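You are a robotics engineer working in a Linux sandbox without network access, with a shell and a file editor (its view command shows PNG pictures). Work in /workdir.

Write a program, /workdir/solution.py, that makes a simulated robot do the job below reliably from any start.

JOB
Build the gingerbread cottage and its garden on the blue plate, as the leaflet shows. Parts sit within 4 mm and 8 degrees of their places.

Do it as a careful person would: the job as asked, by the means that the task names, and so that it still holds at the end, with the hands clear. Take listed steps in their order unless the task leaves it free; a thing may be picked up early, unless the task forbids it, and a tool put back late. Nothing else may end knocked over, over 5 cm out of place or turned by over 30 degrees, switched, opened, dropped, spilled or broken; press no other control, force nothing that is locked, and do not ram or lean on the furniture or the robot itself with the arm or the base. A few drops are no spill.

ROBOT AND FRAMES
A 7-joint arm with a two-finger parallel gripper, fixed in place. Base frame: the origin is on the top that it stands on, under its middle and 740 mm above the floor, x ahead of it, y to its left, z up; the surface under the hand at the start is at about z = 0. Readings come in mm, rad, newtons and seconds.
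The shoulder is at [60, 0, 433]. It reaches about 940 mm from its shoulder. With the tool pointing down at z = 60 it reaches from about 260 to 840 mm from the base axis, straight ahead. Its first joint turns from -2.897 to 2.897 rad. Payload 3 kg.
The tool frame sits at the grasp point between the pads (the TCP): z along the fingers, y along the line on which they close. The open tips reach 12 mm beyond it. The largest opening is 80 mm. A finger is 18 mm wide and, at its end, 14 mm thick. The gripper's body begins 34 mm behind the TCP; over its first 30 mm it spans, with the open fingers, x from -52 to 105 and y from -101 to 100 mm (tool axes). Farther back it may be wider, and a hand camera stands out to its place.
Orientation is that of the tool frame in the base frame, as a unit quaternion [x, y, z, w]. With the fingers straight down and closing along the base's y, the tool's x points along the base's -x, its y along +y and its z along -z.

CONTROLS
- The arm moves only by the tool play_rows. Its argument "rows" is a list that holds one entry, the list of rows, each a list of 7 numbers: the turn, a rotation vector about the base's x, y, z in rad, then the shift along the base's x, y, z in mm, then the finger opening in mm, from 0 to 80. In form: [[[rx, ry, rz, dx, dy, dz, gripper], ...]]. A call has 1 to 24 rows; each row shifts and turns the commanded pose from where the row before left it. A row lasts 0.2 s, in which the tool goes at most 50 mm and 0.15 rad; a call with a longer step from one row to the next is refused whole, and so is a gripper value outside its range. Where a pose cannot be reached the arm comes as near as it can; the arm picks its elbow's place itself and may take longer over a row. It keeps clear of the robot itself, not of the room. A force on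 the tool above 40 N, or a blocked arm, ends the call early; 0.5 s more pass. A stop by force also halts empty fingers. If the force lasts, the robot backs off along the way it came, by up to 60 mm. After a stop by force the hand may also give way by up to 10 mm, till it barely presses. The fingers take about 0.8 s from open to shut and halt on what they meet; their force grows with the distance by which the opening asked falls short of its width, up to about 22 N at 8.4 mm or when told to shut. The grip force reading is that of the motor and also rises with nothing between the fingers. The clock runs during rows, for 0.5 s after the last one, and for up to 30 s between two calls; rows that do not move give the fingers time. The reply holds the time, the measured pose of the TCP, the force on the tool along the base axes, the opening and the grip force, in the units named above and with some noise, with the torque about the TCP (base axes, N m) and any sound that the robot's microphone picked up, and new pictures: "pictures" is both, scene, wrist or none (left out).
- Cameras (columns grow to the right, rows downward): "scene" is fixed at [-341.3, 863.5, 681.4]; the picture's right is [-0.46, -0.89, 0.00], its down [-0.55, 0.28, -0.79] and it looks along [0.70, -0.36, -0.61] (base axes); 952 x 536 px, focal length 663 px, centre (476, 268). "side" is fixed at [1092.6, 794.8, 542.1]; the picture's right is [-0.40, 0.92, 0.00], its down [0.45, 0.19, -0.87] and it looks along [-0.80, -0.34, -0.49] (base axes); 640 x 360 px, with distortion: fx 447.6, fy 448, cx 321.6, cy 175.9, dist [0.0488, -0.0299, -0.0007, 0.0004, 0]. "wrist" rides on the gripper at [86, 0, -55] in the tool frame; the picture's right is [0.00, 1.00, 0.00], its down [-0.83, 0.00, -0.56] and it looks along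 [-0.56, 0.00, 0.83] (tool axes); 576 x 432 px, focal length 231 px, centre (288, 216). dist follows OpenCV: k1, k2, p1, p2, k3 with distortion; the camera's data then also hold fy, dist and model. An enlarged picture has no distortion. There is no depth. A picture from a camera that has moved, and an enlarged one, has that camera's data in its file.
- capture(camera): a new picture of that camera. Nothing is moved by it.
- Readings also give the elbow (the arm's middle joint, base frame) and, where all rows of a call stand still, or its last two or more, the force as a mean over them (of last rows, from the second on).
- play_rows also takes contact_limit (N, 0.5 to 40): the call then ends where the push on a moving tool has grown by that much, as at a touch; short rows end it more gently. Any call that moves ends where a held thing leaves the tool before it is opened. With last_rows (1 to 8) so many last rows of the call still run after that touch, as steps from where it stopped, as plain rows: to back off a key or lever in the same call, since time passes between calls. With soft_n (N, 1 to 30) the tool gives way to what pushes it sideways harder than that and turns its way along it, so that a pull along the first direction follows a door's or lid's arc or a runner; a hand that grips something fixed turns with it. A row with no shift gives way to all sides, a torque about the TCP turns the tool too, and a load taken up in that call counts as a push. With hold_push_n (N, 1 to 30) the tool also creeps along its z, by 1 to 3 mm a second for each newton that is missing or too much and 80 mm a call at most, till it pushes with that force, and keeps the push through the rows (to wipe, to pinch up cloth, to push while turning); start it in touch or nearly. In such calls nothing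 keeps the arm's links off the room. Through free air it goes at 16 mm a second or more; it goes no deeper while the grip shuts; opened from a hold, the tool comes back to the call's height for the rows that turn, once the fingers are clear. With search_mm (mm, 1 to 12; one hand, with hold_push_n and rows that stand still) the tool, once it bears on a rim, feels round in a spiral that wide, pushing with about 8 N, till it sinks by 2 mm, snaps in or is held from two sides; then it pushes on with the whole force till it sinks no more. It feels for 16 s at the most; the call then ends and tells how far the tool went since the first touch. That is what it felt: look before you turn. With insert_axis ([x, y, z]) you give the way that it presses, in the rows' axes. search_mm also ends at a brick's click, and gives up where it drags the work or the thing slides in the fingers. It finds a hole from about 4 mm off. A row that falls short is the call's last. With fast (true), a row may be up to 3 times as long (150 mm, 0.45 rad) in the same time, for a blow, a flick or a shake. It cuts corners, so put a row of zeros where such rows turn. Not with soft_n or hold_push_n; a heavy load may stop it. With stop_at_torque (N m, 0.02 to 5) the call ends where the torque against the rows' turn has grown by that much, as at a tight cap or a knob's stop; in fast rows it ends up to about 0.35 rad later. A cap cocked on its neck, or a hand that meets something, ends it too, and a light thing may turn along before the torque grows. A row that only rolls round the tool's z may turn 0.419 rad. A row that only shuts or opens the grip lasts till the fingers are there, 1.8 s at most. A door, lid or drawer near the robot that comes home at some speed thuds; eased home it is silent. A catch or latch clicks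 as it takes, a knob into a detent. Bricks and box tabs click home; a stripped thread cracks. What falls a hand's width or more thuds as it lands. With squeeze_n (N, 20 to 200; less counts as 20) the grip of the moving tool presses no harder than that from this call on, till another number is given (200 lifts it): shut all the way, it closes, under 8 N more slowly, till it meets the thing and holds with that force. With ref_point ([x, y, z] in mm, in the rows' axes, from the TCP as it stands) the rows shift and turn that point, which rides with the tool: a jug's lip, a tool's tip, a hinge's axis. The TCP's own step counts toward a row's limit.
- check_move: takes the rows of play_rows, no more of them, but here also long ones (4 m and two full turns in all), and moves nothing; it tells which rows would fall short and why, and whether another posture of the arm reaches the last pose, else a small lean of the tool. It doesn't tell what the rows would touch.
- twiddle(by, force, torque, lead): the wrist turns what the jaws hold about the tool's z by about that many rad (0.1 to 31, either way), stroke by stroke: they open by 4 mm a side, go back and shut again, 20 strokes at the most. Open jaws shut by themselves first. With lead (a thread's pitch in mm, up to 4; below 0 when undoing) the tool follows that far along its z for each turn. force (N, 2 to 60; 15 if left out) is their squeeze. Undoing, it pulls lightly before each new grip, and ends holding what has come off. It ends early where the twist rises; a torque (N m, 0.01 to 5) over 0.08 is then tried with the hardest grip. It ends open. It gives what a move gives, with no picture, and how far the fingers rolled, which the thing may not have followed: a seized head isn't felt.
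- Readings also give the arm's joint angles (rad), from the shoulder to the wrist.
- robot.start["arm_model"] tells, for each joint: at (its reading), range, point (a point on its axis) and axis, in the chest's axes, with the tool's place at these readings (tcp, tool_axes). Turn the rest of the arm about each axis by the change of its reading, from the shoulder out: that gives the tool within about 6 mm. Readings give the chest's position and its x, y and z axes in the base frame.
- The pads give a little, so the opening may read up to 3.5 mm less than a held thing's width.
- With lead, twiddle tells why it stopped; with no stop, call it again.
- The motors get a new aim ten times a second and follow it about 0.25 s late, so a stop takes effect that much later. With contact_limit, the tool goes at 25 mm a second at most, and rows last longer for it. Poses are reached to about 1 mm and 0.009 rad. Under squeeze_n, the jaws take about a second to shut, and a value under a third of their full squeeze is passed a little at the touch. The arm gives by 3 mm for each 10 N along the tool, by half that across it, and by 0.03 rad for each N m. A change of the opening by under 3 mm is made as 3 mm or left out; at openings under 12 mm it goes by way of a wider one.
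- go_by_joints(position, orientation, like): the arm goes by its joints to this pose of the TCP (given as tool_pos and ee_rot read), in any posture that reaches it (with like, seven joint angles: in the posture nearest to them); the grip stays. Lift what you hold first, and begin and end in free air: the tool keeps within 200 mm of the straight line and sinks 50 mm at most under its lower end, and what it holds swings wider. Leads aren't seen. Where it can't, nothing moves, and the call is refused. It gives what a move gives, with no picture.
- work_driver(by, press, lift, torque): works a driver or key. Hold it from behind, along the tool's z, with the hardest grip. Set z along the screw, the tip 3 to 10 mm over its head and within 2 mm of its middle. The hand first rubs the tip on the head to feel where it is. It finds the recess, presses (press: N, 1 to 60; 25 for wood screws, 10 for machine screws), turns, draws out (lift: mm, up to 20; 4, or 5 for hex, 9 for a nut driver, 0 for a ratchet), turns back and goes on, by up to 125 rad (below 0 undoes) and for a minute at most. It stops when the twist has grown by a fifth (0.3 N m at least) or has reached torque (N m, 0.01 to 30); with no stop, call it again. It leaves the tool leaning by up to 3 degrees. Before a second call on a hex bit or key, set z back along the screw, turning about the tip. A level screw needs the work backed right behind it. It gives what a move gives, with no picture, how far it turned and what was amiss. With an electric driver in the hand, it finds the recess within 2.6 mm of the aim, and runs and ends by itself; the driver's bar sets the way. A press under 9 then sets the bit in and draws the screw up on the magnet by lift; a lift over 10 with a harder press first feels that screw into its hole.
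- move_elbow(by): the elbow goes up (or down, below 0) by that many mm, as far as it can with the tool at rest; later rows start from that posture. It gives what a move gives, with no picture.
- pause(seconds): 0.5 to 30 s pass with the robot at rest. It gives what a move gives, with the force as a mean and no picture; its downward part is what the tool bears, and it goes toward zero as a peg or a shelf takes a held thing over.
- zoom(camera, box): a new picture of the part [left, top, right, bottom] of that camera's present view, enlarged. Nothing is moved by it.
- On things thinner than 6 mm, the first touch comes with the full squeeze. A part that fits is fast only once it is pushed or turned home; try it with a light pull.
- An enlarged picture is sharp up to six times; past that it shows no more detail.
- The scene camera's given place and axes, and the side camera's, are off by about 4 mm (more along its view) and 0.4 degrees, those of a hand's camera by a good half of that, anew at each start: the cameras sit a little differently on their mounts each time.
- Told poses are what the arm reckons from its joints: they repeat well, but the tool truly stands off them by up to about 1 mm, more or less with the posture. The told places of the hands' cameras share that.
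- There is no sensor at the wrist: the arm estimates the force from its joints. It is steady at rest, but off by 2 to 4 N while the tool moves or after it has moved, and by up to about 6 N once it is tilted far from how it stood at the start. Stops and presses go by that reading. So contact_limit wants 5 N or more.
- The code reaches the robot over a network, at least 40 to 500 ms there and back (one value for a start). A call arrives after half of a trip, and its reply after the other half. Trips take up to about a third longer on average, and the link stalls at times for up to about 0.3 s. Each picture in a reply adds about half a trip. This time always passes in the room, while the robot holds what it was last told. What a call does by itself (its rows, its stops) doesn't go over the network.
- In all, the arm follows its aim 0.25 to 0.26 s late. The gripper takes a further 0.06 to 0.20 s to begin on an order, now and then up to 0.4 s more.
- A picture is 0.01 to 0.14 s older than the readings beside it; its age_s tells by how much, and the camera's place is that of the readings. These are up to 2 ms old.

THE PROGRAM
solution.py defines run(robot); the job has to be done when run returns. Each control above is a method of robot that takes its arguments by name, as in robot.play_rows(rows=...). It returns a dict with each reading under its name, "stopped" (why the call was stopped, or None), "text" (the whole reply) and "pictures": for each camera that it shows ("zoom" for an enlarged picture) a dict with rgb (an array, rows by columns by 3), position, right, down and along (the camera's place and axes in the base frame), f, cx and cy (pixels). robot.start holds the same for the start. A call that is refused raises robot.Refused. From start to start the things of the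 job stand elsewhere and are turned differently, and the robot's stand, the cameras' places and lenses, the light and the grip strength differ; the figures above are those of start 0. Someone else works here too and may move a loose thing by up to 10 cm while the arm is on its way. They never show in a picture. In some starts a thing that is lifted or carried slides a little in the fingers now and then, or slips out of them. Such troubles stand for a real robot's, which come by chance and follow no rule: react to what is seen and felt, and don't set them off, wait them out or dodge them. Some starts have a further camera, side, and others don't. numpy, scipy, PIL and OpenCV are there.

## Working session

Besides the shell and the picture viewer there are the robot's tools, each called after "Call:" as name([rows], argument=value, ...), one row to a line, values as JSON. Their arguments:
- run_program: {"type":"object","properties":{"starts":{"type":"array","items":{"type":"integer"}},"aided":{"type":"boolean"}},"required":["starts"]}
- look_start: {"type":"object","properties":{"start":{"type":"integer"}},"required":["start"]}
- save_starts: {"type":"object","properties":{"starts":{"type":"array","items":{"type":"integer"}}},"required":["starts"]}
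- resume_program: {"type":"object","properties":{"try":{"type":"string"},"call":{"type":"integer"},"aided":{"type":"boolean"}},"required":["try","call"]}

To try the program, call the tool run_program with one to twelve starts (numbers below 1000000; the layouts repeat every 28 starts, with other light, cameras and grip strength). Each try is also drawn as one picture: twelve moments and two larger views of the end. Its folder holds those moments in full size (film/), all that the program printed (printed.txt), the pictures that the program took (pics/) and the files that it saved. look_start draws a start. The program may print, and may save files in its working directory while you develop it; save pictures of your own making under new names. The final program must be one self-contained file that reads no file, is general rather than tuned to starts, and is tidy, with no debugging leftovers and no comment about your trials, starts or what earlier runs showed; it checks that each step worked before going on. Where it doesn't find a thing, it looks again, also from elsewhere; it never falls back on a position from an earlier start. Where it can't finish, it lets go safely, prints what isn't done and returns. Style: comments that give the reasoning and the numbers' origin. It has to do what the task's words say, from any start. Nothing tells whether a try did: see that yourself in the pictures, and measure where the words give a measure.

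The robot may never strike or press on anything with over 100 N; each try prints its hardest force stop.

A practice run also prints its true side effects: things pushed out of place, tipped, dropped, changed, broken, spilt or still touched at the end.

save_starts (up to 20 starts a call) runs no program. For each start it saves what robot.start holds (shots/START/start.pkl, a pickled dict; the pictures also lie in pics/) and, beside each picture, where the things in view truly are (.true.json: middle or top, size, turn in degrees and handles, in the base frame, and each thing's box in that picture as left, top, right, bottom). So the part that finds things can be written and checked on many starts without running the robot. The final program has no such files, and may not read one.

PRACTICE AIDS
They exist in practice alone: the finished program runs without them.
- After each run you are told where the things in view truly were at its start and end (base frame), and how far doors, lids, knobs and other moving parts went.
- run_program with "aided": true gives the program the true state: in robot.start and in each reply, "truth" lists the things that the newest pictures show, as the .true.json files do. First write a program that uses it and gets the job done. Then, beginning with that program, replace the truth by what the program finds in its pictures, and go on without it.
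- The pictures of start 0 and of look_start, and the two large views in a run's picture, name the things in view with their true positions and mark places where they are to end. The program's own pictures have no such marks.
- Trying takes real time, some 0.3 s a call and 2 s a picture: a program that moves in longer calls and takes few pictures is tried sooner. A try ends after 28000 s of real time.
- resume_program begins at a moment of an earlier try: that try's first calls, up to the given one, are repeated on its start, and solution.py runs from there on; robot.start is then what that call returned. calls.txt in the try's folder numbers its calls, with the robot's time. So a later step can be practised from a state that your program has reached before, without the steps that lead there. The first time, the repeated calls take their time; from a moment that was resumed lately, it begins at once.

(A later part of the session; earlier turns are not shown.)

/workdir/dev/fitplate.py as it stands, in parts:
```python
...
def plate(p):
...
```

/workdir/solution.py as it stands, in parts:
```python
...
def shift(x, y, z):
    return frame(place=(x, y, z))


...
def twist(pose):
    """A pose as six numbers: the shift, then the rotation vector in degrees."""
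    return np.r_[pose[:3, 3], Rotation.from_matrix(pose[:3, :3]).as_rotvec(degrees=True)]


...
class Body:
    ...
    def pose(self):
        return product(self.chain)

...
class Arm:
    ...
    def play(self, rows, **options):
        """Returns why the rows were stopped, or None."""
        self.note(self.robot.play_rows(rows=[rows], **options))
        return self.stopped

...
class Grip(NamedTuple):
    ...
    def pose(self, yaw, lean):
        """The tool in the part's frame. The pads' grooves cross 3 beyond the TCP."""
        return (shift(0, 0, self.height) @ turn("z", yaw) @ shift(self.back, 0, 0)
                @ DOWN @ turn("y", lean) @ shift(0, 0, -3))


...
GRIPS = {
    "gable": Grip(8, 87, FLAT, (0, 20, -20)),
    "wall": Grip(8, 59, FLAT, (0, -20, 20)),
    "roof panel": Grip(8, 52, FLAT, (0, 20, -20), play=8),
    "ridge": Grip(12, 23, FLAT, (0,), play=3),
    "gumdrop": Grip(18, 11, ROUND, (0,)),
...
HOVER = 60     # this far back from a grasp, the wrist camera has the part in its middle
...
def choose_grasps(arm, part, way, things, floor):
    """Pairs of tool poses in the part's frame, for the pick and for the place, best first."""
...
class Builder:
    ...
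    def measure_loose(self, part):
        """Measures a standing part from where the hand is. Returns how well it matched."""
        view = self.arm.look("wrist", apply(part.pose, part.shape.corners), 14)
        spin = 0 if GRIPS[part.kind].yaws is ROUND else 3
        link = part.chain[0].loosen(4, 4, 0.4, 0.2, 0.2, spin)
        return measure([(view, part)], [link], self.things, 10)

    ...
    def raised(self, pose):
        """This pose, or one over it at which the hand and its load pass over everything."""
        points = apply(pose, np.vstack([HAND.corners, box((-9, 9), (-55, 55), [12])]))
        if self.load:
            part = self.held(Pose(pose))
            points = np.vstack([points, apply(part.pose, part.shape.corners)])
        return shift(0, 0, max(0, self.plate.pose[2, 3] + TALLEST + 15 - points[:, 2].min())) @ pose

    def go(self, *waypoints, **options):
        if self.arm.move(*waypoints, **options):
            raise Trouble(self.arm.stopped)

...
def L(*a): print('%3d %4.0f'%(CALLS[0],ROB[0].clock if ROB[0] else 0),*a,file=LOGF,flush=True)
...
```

```bash
cd /workdir && cat dev/harness.py mk.py dev/exp_frag.py dev/exp_ridge.py dev/mont.py dev/layout.py dev/tplan.py
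```

```text
# ======================= development harness (not part of the final program) =================
import pickle,base64,time,traceback,os
np.set_printoptions(suppress=True,linewidth=220,precision=2)
LOGF=open('log.txt','w'); T0=time.time(); CALLS=[0]; ROB=[None]; REC=[]
def L(*a): print('%3d %4.0f'%(CALLS[0],ROB[0].clock if ROB[0] else 0),*a,file=LOGF,flush=True)
class Rob:
    def __init__(s,r): s.r=r; s.start=r.start; s.Refused=r.Refused; s.clock=r.start['clock']; s.last=r.start; s.truth=r.start.get('truth')
    def __getattr__(s,n):
        def f(**k):
            CALLS[0]+=1; o=getattr(s.r,n)(**k)
            if 'clock' in o: s.clock=o['clock']; s.last=o
            if 'truth' in o: s.truth=o['truth']
            if n=='zoom': REC.append({k:v for k,v in o['pictures']['zoom'].items()})
            if o.get('stopped'): L('STOP',n,o['stopped'][:150].replace('the force on the tool changed by as much as was asked','touch').split('; the commanded')[0],o.get('wrist_force'))
            extra=[x for x in o['text'].split('\n') if x.split(':')[0] not in('clock','tool_pos','ee_rot','wrist_force','ft_torque','width','grasp_force','joint angles','elbow','chest position','chest axes',"joints allow a turn about the tool's z of")]
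            extra=[x for x in extra if not x.startswith(('mean force','stopped'))]
            if extra and n=='play_rows': L('TEXT',extra)
            return o
        return f
def overlay(v,bodies,blockers):
    im=v.rgb[...,::-1].clip(0,255).astype(np.uint8).copy()
    for b in bodies:
        o=Outline(v,b,blockers)
        if len(o.chosen):
            for p in v.project(apply(b.pose,b.shape.edge[o.chosen]))[0]: cv2.circle(im,(int(p[0]),int(p[1])),1,(0,255,0),-1)
    return cv2.resize(im,(int(im.shape[1]*432/im.shape[0]),432),interpolation=cv2.INTER_AREA)
VIEWS=[]
_look=Arm.look
def look(s,*a,**k):
    v=_look(s,*a,**k); VIEWS.append(v); del VIEWS[:-4]; return v
Arm.look=look
def save(tag,views,bodies,blockers): cv2.imwrite('v%03d_%s.jpg'%(CALLS[0],tag.replace(' ','')),np.hstack([overlay(v,bodies,blockers) for v in views]),[1,85])
def record(st,tag): pickle.dump(dict(st=st,tag=tag,truth=ROB[0].truth,pics=[dict(p,rgb=cv2.imencode('.jpg',p['rgb'],[1,97])[1]) for p in REC]),open('m%03d.pkl'%CALLS[0],'wb'))
_ml=Builder.measure_loose
def ml(s,part):
    st=state(s,s.loose.index(part)); del REC[:]
    r=_ml(s,part); record(st,'loose'); l=part.chain[0]; L(' loose',part.kind,'%.2f'%r,twist(inv(l.guess)@l.value),'±',l.doubt); save('loose_'+part.kind,VIEWS[-1:],[part],s.things); return r
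Builder.measure_loose=ml
_ms=Builder.measure_site
def ms(s,step,part=None):
    st=state(s,[x is step for x in STEPS].index(True)); del REC[:]
    r=_ms(s,step,part); record(st,'built' if part else 'held'); pl=s.plate.chain[0]; b=part or s.held(VIEWS[-2].tool); l=b.chain[-1] if part else s.load[1]
    L(' built' if part else ' held ',np.array(r),'plate',twist(inv(pl.guess)@pl.value)[[0,1,2,5]],'part',twist(inv(step.seat)@l.value) if part else twist(l.value),'±',l.doubt)
    save(('built_' if part else 'held_')+step.kind,VIEWS[-2:],[b,s.plate],s.things+[b]); return r
Builder.measure_site=ms
_grip=Arm.grip
def grip_(s,o):
    f=ROB[0].last['wrist_force']; p=s.pose; _grip(s,o); L(' grip',o,'->',s.width,ROB[0].last['grasp_force'],'force',f,ROB[0].last['wrist_force'],'moved',twist(inv(p)@s.pose)[:3])
Arm.grip=grip_
_move=Arm.move
def move_(s,*w,**k):
    r=_move(s,*w,**k); e=twist(inv(w[-1])@s.pose)
    if 'contact_limit' in k or norm(e[:3])>2: L(' move',k,'err',(s.pose-w[-1])[:3,3],e[3:],'w',s.width)
    return r
Arm.move=move_
KIT=[('gable',-235,45,13),('gable',-235,95,13),('wall',-235,-5,13),('wall',-235,-55,13),('roof panel',235,45,13),('roof panel',235,95,13),('ridge',0,-160,8),
 ('gumdrop',170,-135,8),('gumdrop',225,-135,8),('gumdrop',280,-135,8),('chimney',360,85,8),('door',235,-55,13),('tree',201,-5,13),('tree',269,-5,13),
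 ('post',-340,-135,8),('post',-290,-135,8),('post',-240,-135,8),('post',-190,-135,8),('stem',360,-25,8),('cap',-360,-25,8)]
def dump(b,n): pickle.dump(state(b,n),open('state%02d.pkl'%n,'wb'))
def state(b,n):
    return dict(pose=b.arm.pose,width=b.arm.width,load=b.load and (b.load[0],b.load[1].value,b.load[2]),n=n,calls=CALLS[0],mount=b.arm.mount.value,scene=b.arm.scene.value,off=b.arm.told_offset,opening=b.arm.opening,lenses={k:dict(v,rgb=v['rgb'].shape) for k,v in b.arm.lenses.items()},shoulder=b.arm.shoulder,
        plate=b.plate.pose,loose=[(p.kind,p.pose) for p in b.loose],built=[(p.kind,p.chain[-1].value) for p in b.built])
def run(robot):
    r=ROB[0]=Rob(robot)
    if STATE:
        st=pickle.loads(base64.b64decode(STATE)); CALLS[0]=st['calls']; first=st['n']
        r.start=dict(r.start,pictures={k:dict(v,rgb=np.zeros(v['rgb'],np.uint8)) for k,v in st['lenses'].items()},arm_model=dict(point=[0,st['shoulder']]))
        r.start['chest position']=np.zeros(3)
        if 'tool_pos' not in r.start: r.start.update(robot.pause(seconds=0.5),pictures=r.start['pictures']); r.start['chest position']=np.zeros(3); CALLS[0]+=1
        r.last=r.start
        b=Builder(r); b.arm.mount=Pose(st['mount']); b.arm.scene=Pose(st['scene']); b.arm.told_offset=st['off']; b.arm.opening=st['opening']
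        b.plate=Body(PLATE,Pose(st['plate'])); b.loose=[Part(k,Pose(p)) for k,p in st['loose']]
        for s,(k,p) in zip(STEPS,st['built']): b.built.append(Part(k,*b.base(s).chain,Pose(p)))
    else:
        first=0; b=Builder(r); arm=b.arm
        pl=[t for t in robot.start['truth'] if t['name']=='cottage plate'][0]
        P=shift(*pl['centre'][:2],16)@turn('z',pl['yaw']); b.plate=Body(PLATE,Pose(P))
        v=arm.look('scene',apply(P,PLATE.corners),20)
        up=arm.pose.copy(); up[2,3]=380
        arm.move(up,viewpoint(P[:3,3],arm.bearing(P[:3,3])-60,400,0.3))
        q=b.calibrate(); L('cal',q,twist(inv(P)@b.plate.pose),twist(inv(MOUNT)@arm.mount.value))
        hunt([(v,b.plate)],arm.scene,20); L('scene',adjust([(v,b.plate)],[arm.scene],(5,4,3,2,2,1.5,1,1)))
        b.loose=[Part(k,Pose(b.plate.pose@shift(x,y,z-16))) for k,x,y,z in KIT]
    try:
        for n in range(first,LAST):
            dump(b,n); L('STEP',n,STEPS[n].kind,'real %.0f'%(time.time()-T0)); b.do(STEPS[n])
    except Trouble as e:
        L('TROUBLE',e); print('trouble',n,e)
        for c in('wrist','scene'): b.arm.look(c,apply(b.arm.pose,box((-50,50),(-50,50),(-20,80))))
        save('trouble',VIEWS[-2:],[],[])
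import sys,glob,base64,pickle
# mk.py [last] [state file]
last=int(sys.argv[1]) if len(sys.argv)>1 else 20
st=open(sys.argv[2],'rb').read() if len(sys.argv)>2 else b''
s=''.join(open(f).read() for f in sorted(glob.glob('/workdir/src/p[1-9]*.py')))+open('/workdir/dev/harness.py').read()
open('/workdir/solution.py','w').write(s+'LAST=%d\nSTATE=%r\n'%(last,base64.b64encode(st).decode()))
if st: print('call',pickle.loads(st)['calls'])

def exp(b):
    arm=b.arm
    def G(o,n=2,**k):
        arm.opening=o; arm.play([[0]*6+[o]]*n,**k); r=ROB[0].last; return 'crash' in r['text'],r['width'],r['grasp_force']
    for kind in('gumdrop','stem','chimney','door','tree','roof panel','wall','post','cap','ridge'):
        part=min([p for p in b.loose if p.kind==kind],key=lambda p:norm(p.pose[:2,3]-arm.shoulder[:2])); g=GRIPS[kind]
        c=choose_grasps(arm,part,[shift(0,0,100)@part.pose],[t for t in b.things if t is not part],b.floor)
        if not c: L(kind,'none'); continue
        grasp=c[0][0]; arm.opening=g.width+14; hover=part.pose@grasp@shift(0,0,-HOVER)
        try:
            b.go(b.raised(arm.pose),b.raised(hover),hover); b.measure_loose(part)
            b.go(part.pose@grasp@shift(0,0,-25),speed=15); b.measure_loose(part); b.go(part.pose@grasp,speed=5,contact_limit=10)
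            if b.measure_loose(part)<0.4: L(kind,'gone'); b.go(hover); continue
            out=[]
            for d in(1,2,3,4,6,40):
                r=G(max(0,g.width-d)); out.append((d,)+r[1:]); G(g.width+8)
                if r[0]: out.append('CRASH'); break
            L('K',kind,yaw_and_lean(grasp)[1],out)
            b.go(hover)
        except Trouble as e: L(kind,e)
Builder.do=lambda b,s:exp(b)
LAST=1

def exp(b):
    arm=b.arm; part=[p for p in b.loose if p.kind=='ridge'][0]; step=STEPS[6]
    grasp,_=choose_grasps(arm,part,[b.plate.pose@p for p in step.way],[t for t in b.things if t is not part],b.floor)[0]
    once=False
    def G(o,n=3,**k):
        arm.opening=o; arm.play([[0]*6+[o]]*n,**k); r=ROB[0].last; L('G',o,k,'w',r['width'],'F',r['grasp_force']); return 'crash' in r['text']
    def where():
        arm.look('wrist'); t=[t for t in ROB[0].truth if 'ridge' in t['name']][0]; L(t['centre'],t['yaw'],t['tilt']); return t
    def W(o,n=1):
        arm.opening=o; arm.play([[0]*6+[o]]*n); return arm.width
    b.go(b.raised(arm.pose))
    for a in(14,14.5,15,16,17,18,20,22,26):
        L('from',a,[(W(a),W(11)) for i in range(3)],[(W(a),W(10.5))],[(W(a),W(11.5))])
    for dx,dz,o,k in TESTS*2:
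        for i in range(3):
            arm.opening=32; hover=part.pose@shift(dx,0,dz)@grasp@shift(0,0,-HOVER)
            b.go(b.raised(hover),hover) if i or arm.pose[2,3]>150 else b.go(hover)
            t=where(); part.chain[0].value=shift(*t['centre'][:2],b.floor)@turn('z',t['yaw']-90); b.measure_loose(part)
            g=part.pose@shift(dx,0,dz)@grasp
            b.go(g@shift(0,0,-30),speed=15); b.go(g,speed=5,contact_limit=10)
            if norm(np.array(where()['centre'][:2])-t['centre'][:2])<3: break
        L('TEST',dx,dz)
        if abs(part.pose[0,3]-317)<5 and not once:
            once=True
           
            b.go(g@shift(0,0,-60)); ROB[0].pause(seconds=5); b.go(g@shift(0,0,-20)); ROB[0].pause(seconds=5); continue
        for o in (17,16,15,14,13,12,10,0):
            if G(o,2): return
            G(24,2)
        b.go(shift(0,0,10)@arm.pose,speed=5); where(); L('w',arm.width,ROB[0].last['grasp_force'])
        b.go(shift(0,0,-10)@arm.pose,speed=3); G(32)
Builder.do=lambda b,s:exp(b)
LAST=7
TESTS=[(54,0,12,{})]#(0,0,11,{}),(0,0,0,dict(squeeze_n=20)),(0,0,10,dict(squeeze_n=200)),(54,-8,0,{}),(0,-9,0,{})]
import sys,cv2,glob,numpy as np
# mont.py dir pattern... -> dev/a.jpg
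d=sys.argv[1]; fs=[f for p in sys.argv[2:] for f in sorted(glob.glob(f'{d}/{p}*.jpg'))]
ims=[cv2.imread(f) for f in fs]; W=max(1344,max(i.shape[1] for i in ims)); rows=[]; cur=[]
for f,i in zip(fs,ims):
    cv2.putText(i,f.split('/')[-1],(4,14),0,0.5,(0,255,255),1)
    if sum(c.shape[1] for c in cur)+i.shape[1]>W: rows.append(cur); cur=[]
    cur.append(i)
rows.append(cur)
out=np.vstack([np.pad(np.hstack(r),((0,0),(0,W-sum(c.shape[1] for c in r)),(0,0))) for r in rows])
cv2.imwrite('/workdir/dev/a.jpg',out,[1,88])
import sys; sys.path.insert(0,'/workdir/src')
from p1_shapes import *
import json,pickle
KIT=[('gable',-235,45,13),('gable',-235,95,13),('wall',-235,-5,13),('wall',-235,-55,13),('roof panel',235,45,13),('roof panel',235,95,13),('ridge',0,-160,8),
 ('gumdrop',170,-135,8),('gumdrop',225,-135,8),('gumdrop',280,-135,8),('chimney',360,85,8),('door',235,-55,13),('tree',201,-5,13),('tree',269,-5,13),
 ('post',-340,-135,8),('post',-290,-135,8),('post',-240,-135,8),('post',-190,-135,8),('stem',360,-25,8),('cap',-360,-25,8)]
def true_plate(things):
    by=lambda n:[np.array(t['centre'][:2]) for t in things if n in t['name']]
    src=[];dst=[]
    for n,k in[('plate',[(0,0)]),('gable',[(-235,70)]),('wall',[(-235,-30)]),('panel',[(235,70)]),('ridge',[(0,-160)]),('gumdrop',[(225,-135)]),('chimney',[(360,85)]),('door',[(235,-55)]),('tree',[(235,-5)]),('post',[(-340,-135)])]:
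        src+=k; dst.append(np.mean(by(n),0))
    src=np.array(src,float);dst=np.array(dst); a=(src-src.mean(0))@[1,1j]; b=(dst-dst.mean(0))@[1,1j]
    yaw=np.degrees(np.angle((b*a.conj()).sum())); T=turn('z',yaw); T[:2,3]=dst.mean(0)-T[:2,:2]@src.mean(0); T[2,3]=16
    return T
def start_truth(s):
    th={}
    for c in('scene','wrist','side'):
        for x in json.load(open(f'/workdir/shots/{s}/pics/000_{c}.true.json'))['things']: th[(x['name'],tuple(x['centre']))]=x
    return true_plate(list(th.values()))
def kit_poses(P): return [(k,P@shift(x,y,z-16)) for k,x,y,z in KIT]
from logs import *
from layout import start_truth
import time
class R: pass
class Part(Body):
    def __init__(s,k,*c): super().__init__(SHAPES[k],*c); s.kind=k
for s in map(int,sys.argv[1:]):
    r=R(); r.start=pickle.load(open(f'../shots/{s}/start.pkl','rb')); arm=Arm(r); P=start_truth(s)
    loose=[Part(k,Pose(p)) for k,p in kit_poses(P)]; built=[Body(PLATE,Pose(P))]
    print('start',s)
    for st in STEPS:
        part=min([p for p in loose if p.kind==st.kind],key=lambda p:norm(p.pose[:2,3]-arm.shoulder[:2])); t=time.time()
        things=[b for b in loose+built if b is not part]
        B=P if st.base=='plate' else P@STEPS[6].seat; way=[B@w for w in st.way]; c=choose_grasps(arm,part,way,things,8)
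        if not c: print(st.kind,'NONE')
        else:
            a,b=c[0]; g=GRIPS[st.kind]; pts=cloud(things)
            print('%-10s lean %4.0f pick yaw %4.0f %s gap %.1f | place yaw %4.0f %s gap %.1f  n=%d %.1fs'%(st.kind,yaw_and_lean(a)[1][1],yaw_and_lean(a)[0],np.round(arm.posture(part.pose@a)),clearance(part.pose@a,g.width+14,pts,8),yaw_and_lean(b)[0],np.round(arm.posture(way[-1]@b)),min(clearance(w@b,g.width+2*g.play,pts,8) for w in way),len(c),time.time()-t))
        loose.remove(part); built.append(Part(st.kind,Pose(B@st.seat)))
```

View /workdir/start0/pics/000_scene.png

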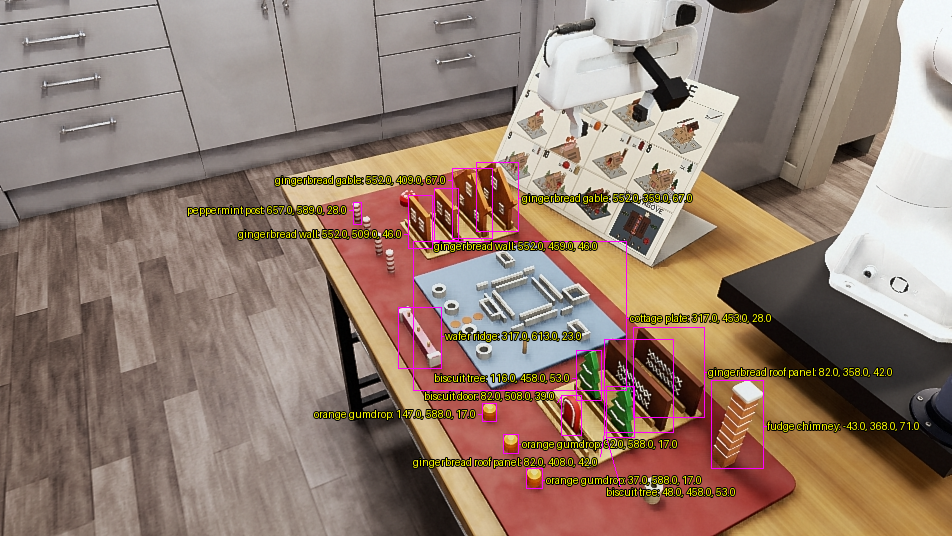

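```bash
cd /workdir && cat > dev/exp_grip.py <<'EOF'

def exp(b):
    arm=b.arm
    def G(o,n=2,**k):
        arm.opening=o; arm.play([[0]*6+[o]]*n,**k); r=ROB[0].last; return (o,r['width'],r['grasp_force'])+(('CRASH',) if 'crash' in r['text'] else ())+(('STOP',) if r['stopped'] else ())
    def P(t=1.0):
        r=ROB[0].pause(seconds=t); return ('p',r['width'],r['grasp_force'])
    for kind in('gumdrop','roof panel','post'):
        part=min([p for p in b.loose if p.kind==kind],key=lambda p:norm(p.pose[:2,3]-arm.shoulder[:2])); g=GRIPS[kind]
        if kind=='post': part.chain[0].value=b.plate.pose@shift(-175,-135,-8)
        c=choose_grasps(arm,part,[shift(0,0,100)@part.pose],[t for t in b.things if t is not part],b.floor)
        if not c: L(kind,'none'); continue
        grasp=c[0][0]; arm.opening=g.width+14; hover=part.pose@grasp@shift(0,0,-HOVER)
        try:
            b.go(b.raised(arm.pose),b.raised(hover),hover); b.measure_loose(part)
            b.go(part.pose@grasp@shift(0,0,-25),speed=15); b.measure_loose(part); b.go(part.pose@grasp,speed=5,contact_limit=10)
            if b.measure_loose(part)<0.5: L(kind,'gone'); b.go(hover); continue
            L('K',kind,twist(inv(b.plate.pose)@part.pose))
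            for rep in range(2):
              for d in(0,1,2,3,4):
                for wide in (4,12):
                    t=ROB[0].clock; a=G(g.width+wide); L('G',a,G(g.width-d),P(),'%.1f'%(ROB[0].clock-t))
            G(g.width+12); b.go(hover)
        except Trouble as e: L(kind,e)
Builder.do=lambda b,s:exp(b)
LAST=1
EOF
python3 mk.py 1 && cat dev/exp_grip.py >> solution.py
```

```text
(no output)
```

Call:
run_program(starts=[3], aided=true)

```text
start 3: the program ran to its end; ended at 355 s after 222 calls; force stops 0; side effects: none; picture: runs/018_start3/film.png
truly, at the start (base frame, mm): cottage plate middle [349.0, 449.0, 28.0], turned 180.0 degrees; gingerbread gable middle [583.0, 403.0, 67.0], turned 180.0 degrees; gingerbread gable middle [583.0, 353.0, 67.0], turned 180.0 degrees; gingerbread wall middle [584.0, 503.0, 46.0], turned 180.0 degrees; gingerbread wall middle [584.0, 453.0, 46.0], turned 180.0 degrees; gingerbread roof panel middle [113.0, 405.0, 42.0], turned 180.0 degrees; gingerbread roof panel middle [113.0, 355.0, 42.0], turned 180.0 degrees; wafer ridge middle [349.0, 609.0, 23.0], turned -90.0 degrees; orange gumdrop middle [179.0, 585.0, 17.0], turned 180.0 degrees; orange gumdrop middle [124.0, 585.0, 17.0], turned 180.0 degrees; orange gumdrop middle [69.0, 585.0, 17.0], turned 180.0 degrees; biscuit door middle [114.0, 505.0, 39.0], turned 180.0 degrees; biscuit tree middle [148.0, 455.0, 53.0], turned 180.0 degrees; biscuit tree middle [80.0, 455.0, 53.0], turned 180.0 degrees; fudge chimney middle [-12.0, 366.0, 71.0], turned 180.0 degrees; peppermint post middle [689.0, 582.0, 28.0], turned 180.0 degrees
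truly, at the end (base frame, mm): cottage plate middle [349.0, 449.0, 28.0], turned 180.0 degrees; gingerbread gable middle [583.0, 403.0, 67.0], turned 180.0 degrees; gingerbread gable middle [583.0, 353.0, 67.0], turned 180.0 degrees; gingerbread wall middle [584.0, 503.0, 46.0], turned 180.0 degrees; gingerbread wall middle [584.0, 453.0, 46.0], turned 180.0 degrees; gingerbread roof panel middle [113.0, 405.0, 42.0], turned 180.0 degrees; gingerbread roof panel middle [113.0, 355.0, 42.0], turned 180.0 degrees; wafer ridge middle [349.0, 609.0, 23.0], turned -90.0 degrees; orange gumdrop middle [179.0, 585.0, 17.0], turned 180.0 degrees; orange gumdrop middle [124.0, 585.0, 17.0], turned 180.0 degrees; orange gumdrop middle [69.0, 585.0, 17.0], turned 176.0 degrees; biscuit door middle [114.0, 505.0, 39.0], turned 180.0 degrees; biscuit tree middle [148.0, 455.0, 53.0], turned 180.0 degrees; biscuit tree middle [80.0, 455.0, 53.0], turned 180.0 degrees; fudge chimney middle [-12.0, 366.0, 71.0], turned 180.0 degrees; peppermint post middle [689.0, 582.0, 28.0], turned 180.0 degrees
```

```bash
cd /workdir && cut -c1-200 runs/018_start3/log.txt | grep -v ' grip\| move'
```

```text
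 17   25 cal 0.8659675002881178 [ 0.39 -0.37  0.7   0.   -0.05 -0.25] [-1.   -0.5   2.12 -0.05  0.03 -0.01]
 17   25 scene 0.8157353445320533
 17   25 STEP 0 gable real 19
 19   31  loose gumdrop 1.00 [-0.21 -0.05  0.23  0.01  0.01 -0.  ] ± [0.25 0.21 0.37 0.2  0.2  0.  ]
 21   33  loose gumdrop 1.00 [ 0.02  0.04  0.26  0.    0.   -0.  ] ± [0.3  0.25 0.34 0.2  0.2  0.  ]
 23   36  loose gumdrop 1.00 [-0.6   0.43  0.04 -0.    0.   -0.  ] ± [0.36 0.32 0.29 0.2  0.2  0.  ]
 23   36 K gumdrop [ 279.21 -134.57   -7.47    0.01    0.01   -0.  ]
 26   40 G (22, 21.6, 0.1) (18, 17.7, 0.1) ('p', 17.7, 0.1) 4.9
 29   45 G (30, 29.7, 0.1) (18, 17.7, 0.1) ('p', 17.7, 0.0) 4.6
 32   50 G (22, 21.6, 0.1) (17, 17.2, 1.6) ('p', 17.2, 1.5) 4.7
 35   54 G (30, 30.1, 0.0) (17, 17.5, 0.2) ('p', 17.5, 0.6) 4.6
 37   58 STOP play_rows stopped in row 2: the held thing left the tool [0.3, 0.0, 0.9]
 38   60 G (22, 22.3, 0.1) (16, 15.6, 29.9, 'STOP') ('p', 15.4, 30.1) 5.2
 41   64 G (30, 29.4, 0.1) (16, 16.8, 4.0) ('p', 16.8, 4.0) 4.6
 44   69 G (22, 21.9, 0.0) (15, 16.6, 7.4) ('p', 16.6, 7.5) 4.6
 47   74 G (30, 30.4, 0.0) (15, 16.3, 7.6) ('p', 16.3, 7.6) 4.8
 50   78 G (22, 22.3, 0.0) (14, 16.1, 12.7) ('p', 16.1, 12.7) 4.8
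 53   83 G (30, 30.1, 0.0) (14, 16.1, 13.2) ('p', 16.1, 13.3) 4.6
 56   88 G (22, 22.1, 0.1) (18, 18.2, 0.0) ('p', 18.2, 0.1) 4.7
 59   92 G (30, 30.1, 0.1) (18, 18.2, 0.1) ('p', 18.2, 0.1) 4.6
 62   97 G (22, 22.1, 0.0) (17, 17.2, 0.3) ('p', 17.0, 0.1) 4.4
 65  102 G (30, 30.1, 0.0) (17, 17.2, 0.1) ('p', 17.2, 0.1) 4.8
 68  106 G (22, 22.3, 0.0) (16, 15.6, 29.9) ('p', 15.4, 29.9) 4.6
 71  111 G (30, 29.4, 0.1) (16, 16.8, 3.5) ('p', 16.8, 4.2) 4.9
 74  116 G (22, 21.6, 0.0) (15, 16.6, 5.2) ('p', 16.6, 5.1) 4.6
 77  120 G (30, 29.7, 0.1) (15, 16.6, 6.0) ('p', 16.6, 6.3) 4.6
 80  125 G (22, 21.4, 0.1) (14, 16.1, 11.4) ('p', 16.1, 11.3) 4.4
 83  130 G (30, 30.1, 0.1) (14, 16.1, 11.7) ('p', 16.1, 11.5) 5.0
 87  137  loose roof panel 0.94 [ 0.75 -0.21 -0.09 -0.13  0.04 -0.05] ± [0.35 0.17 0.38 0.15 0.19 0.11]
 89  139  loose roof panel 0.99 [-0.31 -0.03 -0.16 -0.03  0.05  0.09] ± [0.33 0.16 0.36 0.15 0.19 0.1 ]
 91  142  loose roof panel 0.98 [ 0.09  0.01 -0.2   0.05  0.08 -0.01] ± [0.32 0.17 0.29 0.16 0.17 0.09]
 91  142 K roof panel [235.52  94.77  -3.46  -0.1    0.17   0.03]
 94  147 G (12, 12.2, 0.0) (8, 8.5, 0.0) ('p', 8.5, 0.1) 5.1
 97  152 G (20, 20.5, 0.0) (8, 9.0, 0.0) ('p', 9.0, 0.0) 4.6
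 99  154 STOP play_rows stopped in row 2: the held thing left the tool [0.3, 1.0, 2.3]
100  156 G (12, 12.0, 0.1) (7, 11.0, 0.0, 'STOP') ('p', 7.6, 4.7) 4.4
103  161 G (20, 19.6, 0.0) (7, 7.8, 0.1) ('p', 7.8, 0.1) 5.1
106  166 G (12, 11.7, 0.0) (6, 7.4, 5.3) ('p', 7.4, 5.4) 4.8
109  171 G (20, 20.5, 0.1) (6, 6.9, 22.7) ('p', 6.9, 22.0) 4.8
112  175 G (12, 11.7, 0.0) (5, 6.7, 23.9) ('p', 6.7, 23.5) 4.8
115  180 G (20, 19.6, 0.0) (5, 6.4, 24.3) ('p', 6.4, 24.3) 4.9
118  185 G (12, 11.5, 0.2) (4, 6.4, 25.4) ('p', 6.4, 25.8) 4.6
121  190 G (20, 20.5, 0.1) (4, 6.4, 25.0) ('p', 6.4, 24.7) 4.6
124  194 G (12, 12.4, 0.1) (8, 8.7, 0.1) ('p', 8.7, 0.1) 4.4
127  198 G (20, 19.8, 0.0) (8, 7.6, 0.1) ('p', 7.6, 0.1) 4.6
130  208 G (12, 11.7, 0.0) (7, 7.4, 0.1) ('p', 7.4, 0.3) 9.2
133  212 G (20, 20.5, 0.0) (7, 7.4, 1.4) ('p', 7.4, 1.9) 4.7
136  217 G (12, 12.4, 0.1) (6, 6.4, 23.4) ('p', 6.4, 23.3) 4.8
139  222 G (20, 20.5, 0.1) (6, 6.4, 23.5) ('p', 6.4, 23.9) 4.8
142  227 G (12, 12.4, 0.0) (5, 6.4, 25.0) ('p', 6.4, 25.1) 4.6
145  231 G (20, 20.5, 0.0) (5, 6.4, 24.9) ('p', 6.4, 25.1) 4.7
148  236 G (12, 12.4, 0.0) (4, 6.4, 25.1) ('p', 6.4, 24.8) 4.8
151  241 G (20, 20.5, 0.1) (4, 6.4, 24.7) ('p', 6.4, 24.8) 4.6
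156  251  loose post 0.92 [-0.39 -0.83 -0.02 -0.02  0.01 -0.  ] ± [0.18 0.43 0.36 0.19 0.18 0.  ]
158  253  loose post 0.96 [-0.27  0.04 -0.11 -0.02  0.    0.  ] ± [0.21 0.52 0.33 0.2  0.18 0.  ]
160  256  loose post 0.99 [ 0.02 -0.42 -0.04 -0.    0.   -0.  ] ± [0.22 0.56 0.24 0.2  0.18 0.  ]
160  256 K post [-175.64 -136.21   -8.17   -0.04    0.01   -0.  ]
163  261 G (16, 16.3, 0.1) (12, 12.4, 0.2) ('p', 12.4, 0.0) 5.1
166  265 G (24, 24.4, 0.0) (12, 12.4, 0.0) ('p', 12.4, 0.1) 4.6
169  270 G (16, 16.3, 0.1) (11, 9.2, 27.7) ('p', 9.2, 27.3) 4.7
172  275 G (24, 24.2, 0.1) (11, 11.3, 0.0) ('p', 11.3, 0.1) 5.0
175  280 G (16, 16.1, 0.1) (10, 10.3, 3.0) ('p', 10.3, 2.5) 5.3
178  286 G (24, 24.4, 0.1) (10, 10.3, 2.5) ('p', 10.3, 2.9) 5.2
181  290 G (16, 16.3, 0.1) (9, 10.1, 4.9) ('p', 10.1, 3.4) 4.6
184  295 G (24, 24.2, 0.0) (9, 10.1, 5.2) ('p', 10.1, 4.9) 4.6
187  300 G (16, 16.1, 0.1) (8, 9.4, 16.0) ('p', 9.4, 16.1) 4.8
190  304 G (24, 23.5, 0.0) (8, 9.4, 17.5) ('p', 9.4, 17.2) 4.8
193  309 G (16, 16.6, 0.1) (12, 12.4, 0.0) ('p', 12.4, 0.1) 4.7
196  314 G (24, 24.6, 0.2) (12, 12.4, 0.1) ('p', 12.4, 0.1) 4.6
199  318 G (16, 16.6, 0.0) (11, 11.5, 0.0) ('p', 11.5, 0.0) 4.4
202  323 G (24, 24.6, 0.1) (11, 11.5, 0.0) ('p', 11.5, 0.0) 4.6
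205  328 G (16, 16.6, 0.0) (10, 10.1, 2.8) ('p', 10.3, 2.6) 5.2
208  333 G (24, 24.4, 0.2) (10, 10.1, 2.4) ('p', 10.3, 2.9) 5.4
211  338 G (16, 16.3, 0.0) (9, 10.1, 5.1) ('p', 10.1, 4.4) 4.6
214  343 G (24, 24.2, 0.0) (9, 10.1, 5.4) ('p', 10.1, 5.2) 4.9
217  348 G (16, 16.1, 0.1) (8, 9.4, 15.4) ('p', 9.4, 15.9) 4.8
220  352 G (24, 23.5, 0.0) (8, 9.4, 17.0) ('p', 9.4, 17.0) 4.6
```

```bash
cd /workdir && cat > dev/exp_grip.py <<'EOF'

def exp(b):
    arm=b.arm; sg=[1]
    def G(o,n=2,mv=0,**k):
        sg[0]*=-1
        arm.opening=o; arm.play([[0]*5+[mv*sg[0],o]]*n,**k); r=ROB[0].last; return '%.1f/%.1f'%(r['width'],r['grasp_force'])+('C' if 'crash' in r['text'] else '')+('S' if r['stopped'] else '')
    for kind in('gumdrop',):
        part=min([p for p in b.loose if p.kind==kind],key=lambda p:norm(p.pose[:2,3]-arm.shoulder[:2])); g=GRIPS[kind]
        c=choose_grasps(arm,part,[shift(0,0,100)@part.pose],[t for t in b.things if t is not part],b.floor)
        grasp=c[0][0]; arm.opening=g.width+14; hover=part.pose@grasp@shift(0,0,-HOVER)
        b.go(b.raised(arm.pose),b.raised(hover),hover); b.measure_loose(part)
        b.go(part.pose@grasp@shift(0,0,-25),speed=15); b.measure_loose(part); b.go(part.pose@grasp,speed=5,contact_limit=10)
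        for name,k in(('still2',dict(n=2)),('still1',dict(n=1)),('move3',dict(n=3,mv=0.1))):
            for t in(16,15.6,16.4,15):
                out=[]
                for a in(20,21,22,23,24,26,28,30,34):
                    G(a,1); out.append('%d:%s'%(a,G(t,**k)))
                L('G',name,t,*out)
Builder.do=lambda b,s:exp(b)
LAST=1
EOF
python3 mk.py 1 && cat dev/exp_grip.py >> solution.py
```

```text
(no output)
```

Call:
run_program(starts=[3], aided=true)

```text
start 3: the program ran to its end; ended at 355 s after 238 calls; force stops 0; side effects: ginger drop2 is still touched; picture: runs/019_start3/film.png
truly, at the start (base frame, mm): cottage plate middle [349.0, 449.0, 28.0], turned 180.0 degrees; gingerbread gable middle [583.0, 403.0, 67.0], turned 180.0 degrees; gingerbread gable middle [583.0, 353.0, 67.0], turned 180.0 degrees; gingerbread wall middle [584.0, 503.0, 46.0], turned 180.0 degrees; gingerbread wall middle [584.0, 453.0, 46.0], turned 180.0 degrees; gingerbread roof panel middle [113.0, 405.0, 42.0], turned 180.0 degrees; gingerbread roof panel middle [113.0, 355.0, 42.0], turned 180.0 degrees; wafer ridge middle [349.0, 609.0, 23.0], turned -90.0 degrees; orange gumdrop middle [179.0, 585.0, 17.0], turned 180.0 degrees; orange gumdrop middle [124.0, 585.0, 17.0], turned 180.0 degrees; orange gumdrop middle [69.0, 585.0, 17.0], turned 180.0 degrees; biscuit door middle [114.0, 505.0, 39.0], turned 180.0 degrees; biscuit tree middle [148.0, 455.0, 53.0], turned 180.0 degrees; biscuit tree middle [80.0, 455.0, 53.0], turned 180.0 degrees; fudge chimney middle [-12.0, 366.0, 71.0], turned 180.0 degrees; peppermint post middle [689.0, 582.0, 28.0], turned 180.0 degrees
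truly, at the end (base frame, mm): cottage plate middle [349.0, 449.0, 28.0], turned 180.0 degrees; gingerbread gable middle [583.0, 403.0, 67.0], turned 180.0 degrees; gingerbread gable middle [583.0, 353.0, 67.0], turned 180.0 degrees; gingerbread wall middle [584.0, 503.0, 46.0], turned 180.0 degrees; gingerbread wall middle [584.0, 453.0, 46.0], turned 180.0 degrees; gingerbread roof panel middle [113.0, 405.0, 42.0], turned 180.0 degrees; gingerbread roof panel middle [113.0, 355.0, 42.0], turned 180.0 degrees; wafer ridge middle [349.0, 609.0, 23.0], turned -90.0 degrees; orange gumdrop middle [179.0, 585.0, 17.0], turned 180.0 degrees; orange gumdrop middle [124.0, 585.0, 17.0], turned 180.0 degrees; orange gumdrop middle [70.0, 586.0, 17.0], turned 176.0 degrees; biscuit door middle [114.0, 505.0, 39.0], turned 180.0 degrees; biscuit tree middle [148.0, 455.0, 53.0], turned 180.0 degrees; biscuit tree middle [80.0, 455.0, 53.0], turned 180.0 degrees; fudge chimney middle [-12.0, 366.0, 71.0], turned 180.0 degrees; peppermint post middle [689.0, 582.0, 28.0], turned 180.0 degrees
```

```bash
cd /workdir && cut -c1-220 runs/019_start3/log.txt | grep ' G '
```

```text
 40   62 G still2 16 20:17.0/4.0 21:16.6/3.3S 22:17.0/4.2 23:16.6/2.5S 24:16.8/2.9 26:16.8/2.7 28:16.8/2.5 30:16.8/3.5 34:16.8/3.1
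 58   92 G still2 15.6 20:16.6/6.2 21:16.6/6.1 22:16.6/6.1 23:16.6/6.2 24:16.6/6.2 26:16.6/6.6 28:16.6/6.1 30:16.6/5.9 34:16.6/6.2
 76  118 G still2 16.4 20:16.3/7.5 21:15.6/25.8 22:15.6/25.4S 23:15.6/26.0S 24:16.6/6.2 26:15.6/25.2 28:15.6/25.5 30:15.6/26.1S 34:15.6/25.6
 94  143 G still2 15 20:16.6/5.7 21:16.6/6.1 22:16.6/6.4 23:16.3/8.2 24:16.3/7.8 26:16.3/7.6 28:16.3/7.5 30:16.3/7.9 34:16.3/7.6
112  166 G still1 16 20:16.3/11.9 21:16.8/3.6 22:16.8/3.5 23:15.9/26.1 24:16.8/3.3 26:16.8/4.0 28:16.3/11.0 30:16.8/2.9 34:16.8/2.4
130  192 G still1 15.6 20:16.6/5.2 21:16.6/6.1 22:16.6/5.7 23:16.3/11.6 24:16.6/5.9 26:16.6/6.2 28:16.3/11.8 30:16.8/3.8 34:16.6/5.9
148  218 G still1 16.4 20:15.6/25.2S 21:15.9/25.7 22:15.6/25.1S 23:15.6/25.3 24:15.9/25.8 26:15.6/25.2 28:15.6/24.7S 30:15.6/25.1S 34:15.6/25.5S
166  241 G still1 15 20:16.6/6.0 21:16.6/6.1 22:16.6/5.7 23:16.3/8.3 24:16.3/7.9 26:16.3/8.0 28:16.3/7.8 30:16.3/7.8 34:16.3/7.3
184  267 G move3 16 20:15.4/30.0S 21:16.8/3.7 22:16.8/2.9 23:16.8/2.9 24:17.0/3.5 26:15.6/26.0S 28:16.8/3.4 30:16.8/3.4 34:16.8/2.7
202  299 G move3 15.6 20:16.6/6.0 21:16.6/6.5 22:16.8/4.1 23:16.8/4.1 24:16.8/4.1 26:16.8/3.8 28:16.8/4.1 30:16.6/6.2 34:16.8/3.9
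220  325 G move3 16.4 20:15.4/24.8S 21:15.4/24.1 22:15.4/25.5 23:15.4/24.4 24:15.4/24.9S 26:15.4/24.8 28:15.4/24.9 30:15.4/24.8 34:15.4/24.8
238  354 G move3 15 20:16.3/7.4 21:16.3/7.7 22:16.3/7.1 23:16.3/7.4 24:16.1/3.6 26:15.9/3.4S 28:16.1/3.4S 30:15.9/3.7S 34:14.5/29.6S
```

```bash
cd /workdir && cat > dev/exp_grip.py <<'EOF'

def exp(b):
    arm=b.arm; sg=[1]
    def G(o,n=1,mv=0,**k):
        sg[0]*=-1; t=ROB[0].clock
        arm.opening=o; arm.play([[0]*5+[mv*sg[0],o]]*n,**k); r=ROB[0].last; return '%.1f/%.1f'%(r['width'],r['grasp_force'])+('C' if 'crash' in r['text'] else '')+('S' if r['stopped'] else '')+'(%.1f)'%(ROB[0].clock-t)
    out=[]
    for t in np.arange(17.2,15.7,-0.2): G(30); out.append('%.1f:%s'%(t,G(float(t))))
    L('G air',*out); out=[]
    for t in np.arange(12.4,4,-0.6): G(20); out.append('%.1f:%s'%(t,G(float(t))))
    L('G air',*out); out=[]; G(30)
    for t in (20,19,18,17,16,15,14,13,12,11,10,9,8,7): out.append('%.1f:%s'%(t,G(float(t))))
    L('G airseq',*out)
    for kind in('gumdrop',):
        part=min([p for p in b.loose if p.kind==kind],key=lambda p:norm(p.pose[:2,3]-arm.shoulder[:2])); g=GRIPS[kind]
        c=choose_grasps(arm,part,[shift(0,0,100)@part.pose],[t for t in b.things if t is not part],b.floor)
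        grasp=c[0][0]; arm.opening=g.width+14; hover=part.pose@grasp@shift(0,0,-HOVER)
        b.go(b.raised(arm.pose),b.raised(hover),hover); b.measure_loose(part)
        b.go(part.pose@grasp@shift(0,0,-25),speed=15); b.measure_loose(part); b.go(part.pose@grasp,speed=5,contact_limit=10)
        for t in list(np.arange(17.6,14.9,-0.2))+[14,13,12,11,10,8]:
            out=[]
            for a in range(3):
                G(26); out.append('%s>%s'%(G(float(t)),G(float(t),3).split('(')[0]))
            L('G %.1f'%t,*out)
        G(30)
Builder.do=lambda b,s:exp(b)
LAST=1
EOF
python3 mk.py 1 && cat dev/exp_grip.py >> solution.py
```

```text
(no output)
```

Call:
run_program(starts=[3], aided=true)

```text
start 3: the program ran to its end; ended at 356 s after 264 calls; force stops 0; side effects: none; picture: runs/020_start3/film.png
truly, at the start (base frame, mm): cottage plate middle [349.0, 449.0, 28.0], turned 180.0 degrees; gingerbread gable middle [583.0, 403.0, 67.0], turned 180.0 degrees; gingerbread gable middle [583.0, 353.0, 67.0], turned 180.0 degrees; gingerbread wall middle [584.0, 503.0, 46.0], turned 180.0 degrees; gingerbread wall middle [584.0, 453.0, 46.0], turned 180.0 degrees; gingerbread roof panel middle [113.0, 405.0, 42.0], turned 180.0 degrees; gingerbread roof panel middle [113.0, 355.0, 42.0], turned 180.0 degrees; wafer ridge middle [349.0, 609.0, 23.0], turned -90.0 degrees; orange gumdrop middle [179.0, 585.0, 17.0], turned 180.0 degrees; orange gumdrop middle [124.0, 585.0, 17.0], turned 180.0 degrees; orange gumdrop middle [69.0, 585.0, 17.0], turned 180.0 degrees; biscuit door middle [114.0, 505.0, 39.0], turned 180.0 degrees; biscuit tree middle [148.0, 455.0, 53.0], turned 180.0 degrees; biscuit tree middle [80.0, 455.0, 53.0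], turned 180.0 degrees; fudge chimney middle [-12.0, 366.0, 71.0], turned 180.0 degrees; peppermint post middle [689.0, 582.0, 28.0], turned 180.0 degrees
truly, at the end (base frame, mm): cottage plate middle [349.0, 449.0, 28.0], turned 180.0 degrees; gingerbread gable middle [583.0, 403.0, 67.0], turned 180.0 degrees; gingerbread gable middle [583.0, 353.0, 67.0], turned 180.0 degrees; gingerbread wall middle [584.0, 503.0, 46.0], turned 180.0 degrees; gingerbread wall middle [584.0, 453.0, 46.0], turned 180.0 degrees; gingerbread roof panel middle [113.0, 405.0, 42.0], turned 180.0 degrees; gingerbread roof panel middle [113.0, 355.0, 42.0], turned 180.0 degrees; wafer ridge middle [349.0, 609.0, 23.0], turned -90.0 degrees; orange gumdrop middle [179.0, 585.0, 17.0], turned 180.0 degrees; orange gumdrop middle [124.0, 585.0, 17.0], turned 180.0 degrees; orange gumdrop middle [69.0, 585.0, 17.0], turned 176.0 degrees; biscuit door middle [114.0, 505.0, 39.0], turned 180.0 degrees; biscuit tree middle [148.0, 455.0, 53.0], turned 180.0 degrees; biscuit tree middle [80.0, 455.0, 53.0], turned 180.0 degrees; fudge chimney middle [-12.0, 366.0, 71.0], turned 180.0 degrees; peppermint post middle [689.0, 582.0, 28.0], turned 180.0 degrees
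```

```bash
cd /workdir && cut -c1-420 runs/020_start3/log.txt | grep ' G '
```

```text
 33   46 G air 17.2:17.7/0.1(1.2) 17.0:16.8/0.1(1.2) 16.8:16.8/0.0(1.2) 16.6:16.8/0.1(1.2) 16.4:16.8/0.1(1.2) 16.2:16.8/0.1(1.4) 16.0:15.6/0.1(1.4) 15.8:15.6/0.0(1.2)
 63   83 G air 12.4:12.7/0.1(1.2) 11.8:11.7/0.0(1.2) 11.2:11.7/0.0(1.2) 10.6:10.8/0.1(1.2) 10.0:9.4/0.1(1.2) 9.4:8.7/0.1(1.2) 8.8:9.4/0.1(1.6) 8.2:9.0/0.1(1.2) 7.6:7.8/0.1(1.2) 7.0:7.6/0.0(1.2) 6.4:7.1/0.0(1.2) 5.8:6.2/0.0(1.2) 5.2:4.6/0.1(1.2) 4.6:5.3/0.0(1.4) 4.0:4.4/0.0(1.4)
 78  101 G airseq 20.0:20.2/0.0(1.2) 19.0:20.2/0.2(1.1) 18.0:17.2/0.1(1.5) 17.0:17.2/0.0(1.0) 16.0:17.2/0.1(1.0) 15.0:14.3/0.1(1.5) 14.0:14.3/0.1(1.0) 13.0:14.3/0.0(1.0) 12.0:11.3/0.0(1.5) 11.0:11.3/0.1(1.0) 10.0:10.1/0.1(1.5) 9.0:10.1/0.1(1.0) 8.0:8.3/0.0(1.5) 7.0:8.3/0.0(1.0)
 92  122 G 17.6 17.5/1.0(1.2)>17.5/0.5 17.5/0.1(1.2)>17.5/0.0 17.5/0.1(1.2)>17.5/0.1
101  134 G 17.4 17.5/0.0(1.3)>17.5/0.0 17.5/0.0(1.2)>17.5/0.1 17.5/0.0(1.2)>17.5/0.0
110  146 G 17.2 17.5/0.1(1.2)>17.5/0.0 17.5/0.0(1.3)>17.5/0.0 17.5/0.0(1.2)>17.5/0.0
119  158 G 17.0 17.5/0.0(1.4)>17.5/0.1 17.5/0.2(1.2)>17.5/0.1 17.5/0.1(1.2)>17.5/0.0
128  174 G 16.8 17.0/2.0(1.2)>17.0/2.0 17.2/0.5(5.8)>17.2/0.8 17.2/0.0(1.2)>17.2/0.0
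137  185 G 16.6 17.0/2.0(1.3)>17.0/2.1 16.6/7.0(1.4)>16.6/6.7 17.0/1.4(1.2)>17.0/1.7
146  197 G 16.4 16.8/2.0(1.2)>16.8/2.5 15.6/25.3S(1.5)>15.6/25.4 15.6/25.3S(1.5)>15.6/25.3
155  209 G 16.2 15.6/25.7S(1.5)>15.6/26.1 15.6/25.7S(1.4)>15.6/26.0 15.9/26.4(1.2)>15.6/25.8S
164  220 G 16.0 16.8/3.8(1.2)>16.8/3.7 16.8/3.7(1.2)>16.8/2.8 17.0/3.4(1.2)>17.0/3.5
173  231 G 15.8 16.3/11.5(1.2)>16.8/3.7 16.8/3.3(1.2)>16.8/3.1 16.3/12.1(1.2)>15.6/30.0S
182  245 G 15.6 16.6/5.9(1.9)>16.6/5.9 16.6/6.4(2.0)>16.6/6.0 16.6/6.4(1.8)>16.6/5.8
191  257 G 15.4 16.3/7.3(1.4)>16.3/7.9 16.3/7.2(1.4)>16.3/7.6 16.3/7.7(1.4)>16.3/7.8
200  268 G 15.2 16.3/7.8(1.4)>16.3/8.1 16.3/8.2(1.2)>16.3/7.8 16.3/7.9(1.4)>16.3/7.6
209  280 G 15.0 16.3/8.2(1.2)>16.3/7.7 16.3/7.7(1.4)>16.3/7.6 16.3/8.1(1.2)>16.3/8.0
218  292 G 14.0 16.1/13.2(1.2)>16.1/12.9 16.1/13.1(1.4)>16.1/13.0 16.1/13.5(1.2)>16.1/13.1
227  304 G 13.0 16.1/16.6(1.4)>16.1/16.5 16.1/15.9(1.8)>16.1/15.3 16.1/15.9(1.4)>16.1/16.8
236  318 G 12.0 15.9/17.8(1.9)>15.9/17.5 15.9/18.2(1.9)>15.9/18.0 15.9/17.1(2.0)>15.9/17.7
245  331 G 11.0 15.4/30.0(1.8)>15.4/30.3 15.4/30.1(1.8)>15.4/30.1 15.4/30.0(1.6)>15.4/30.1
254  343 G 10.0 15.9/20.0(1.4)>15.9/20.2 15.9/19.0(1.2)>15.9/18.9 15.9/18.1(1.4)>15.9/18.4
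263  355 G 8.0 15.6/23.8(1.4)>15.6/23.7 15.6/24.9(1.2)>15.6/24.9 15.6/25.2(1.4)>15.6/25.1
```

```bash
cd /workdir && cat > dev/exp_grip.py <<'EOF'

def exp(b):
    arm=b.arm; sg=[1]
    def G(*os,mv=0,**k):
        sg[0]*=-1; t=ROB[0].clock
        arm.opening=os[-1]; arm.play([[0]*5+[mv*sg[0],float(o)] for o in os],**k); r=ROB[0].last; return '%.1f/%.1f'%(r['width'],r['grasp_force'])+('C' if 'crash' in r['text'] else '')+('S' if r['stopped'] else '')+'(%.1f)'%(ROB[0].clock-t)
    for kind in('gumdrop',):
        part=min([p for p in b.loose if p.kind==kind],key=lambda p:norm(p.pose[:2,3]-arm.shoulder[:2])); g=GRIPS[kind]
        c=choose_grasps(arm,part,[shift(0,0,100)@part.pose],[t for t in b.things if t is not part],b.floor)
        grasp=c[0][0]; arm.opening=g.width+14; hover=part.pose@grasp@shift(0,0,-HOVER)
        b.go(b.raised(arm.pose),b.raised(hover),hover); b.measure_loose(part)
        b.go(part.pose@grasp@shift(0,0,-25),speed=15); b.measure_loose(part); b.go(part.pose@grasp,speed=5,contact_limit=10)
        L('G keys',list(ROB[0].r.zoom(camera='wrist',box=[0,0,96,72]).keys()),list(ROB[0].r.check_move(rows=[[[0]*6+[30]]]).keys()))
        out=[]
        for i in range(5):
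            G(70); a=G(16.3,mv=0.1); time.sleep(1.5); out.append(a+'>'+G(17))
        L('G S1',*out); out=[]
        for i in range(5):
            G(70); a=G(16.3,mv=0.1); time.sleep(1.5); out.append(a+'>'+G(16.3))
        L('G S1b',*out)
        for name,seq,mv in(('S2',(16.3,17,17),0),('S2m',(16.3,17,17),0.1),('S3',(15,16.3,16.3),0),('S3m',(15,16.3,16.3),0.1),('S4',(16,15,15),0),('S4m',(16,15,15),0.1),('ramp',(23,20,17,14,14),0.1),('ramp2',(22,19,16,16),0.1)):
            out=[]
            for i in range(5):
                G(26); out.append(G(*seq,mv=mv))
            L('G',name,seq,*out)
        out=[]
        for i in range(5):
            G(26); out.append(G(16.3,squeeze_n=20))
        L('G sq',*out)
        G(30)
Builder.do=lambda b,s:exp(b)
LAST=1
EOF
python3 mk.py 1 && cat dev/exp_grip.py >> solution.py
```

```text
(no output)
```

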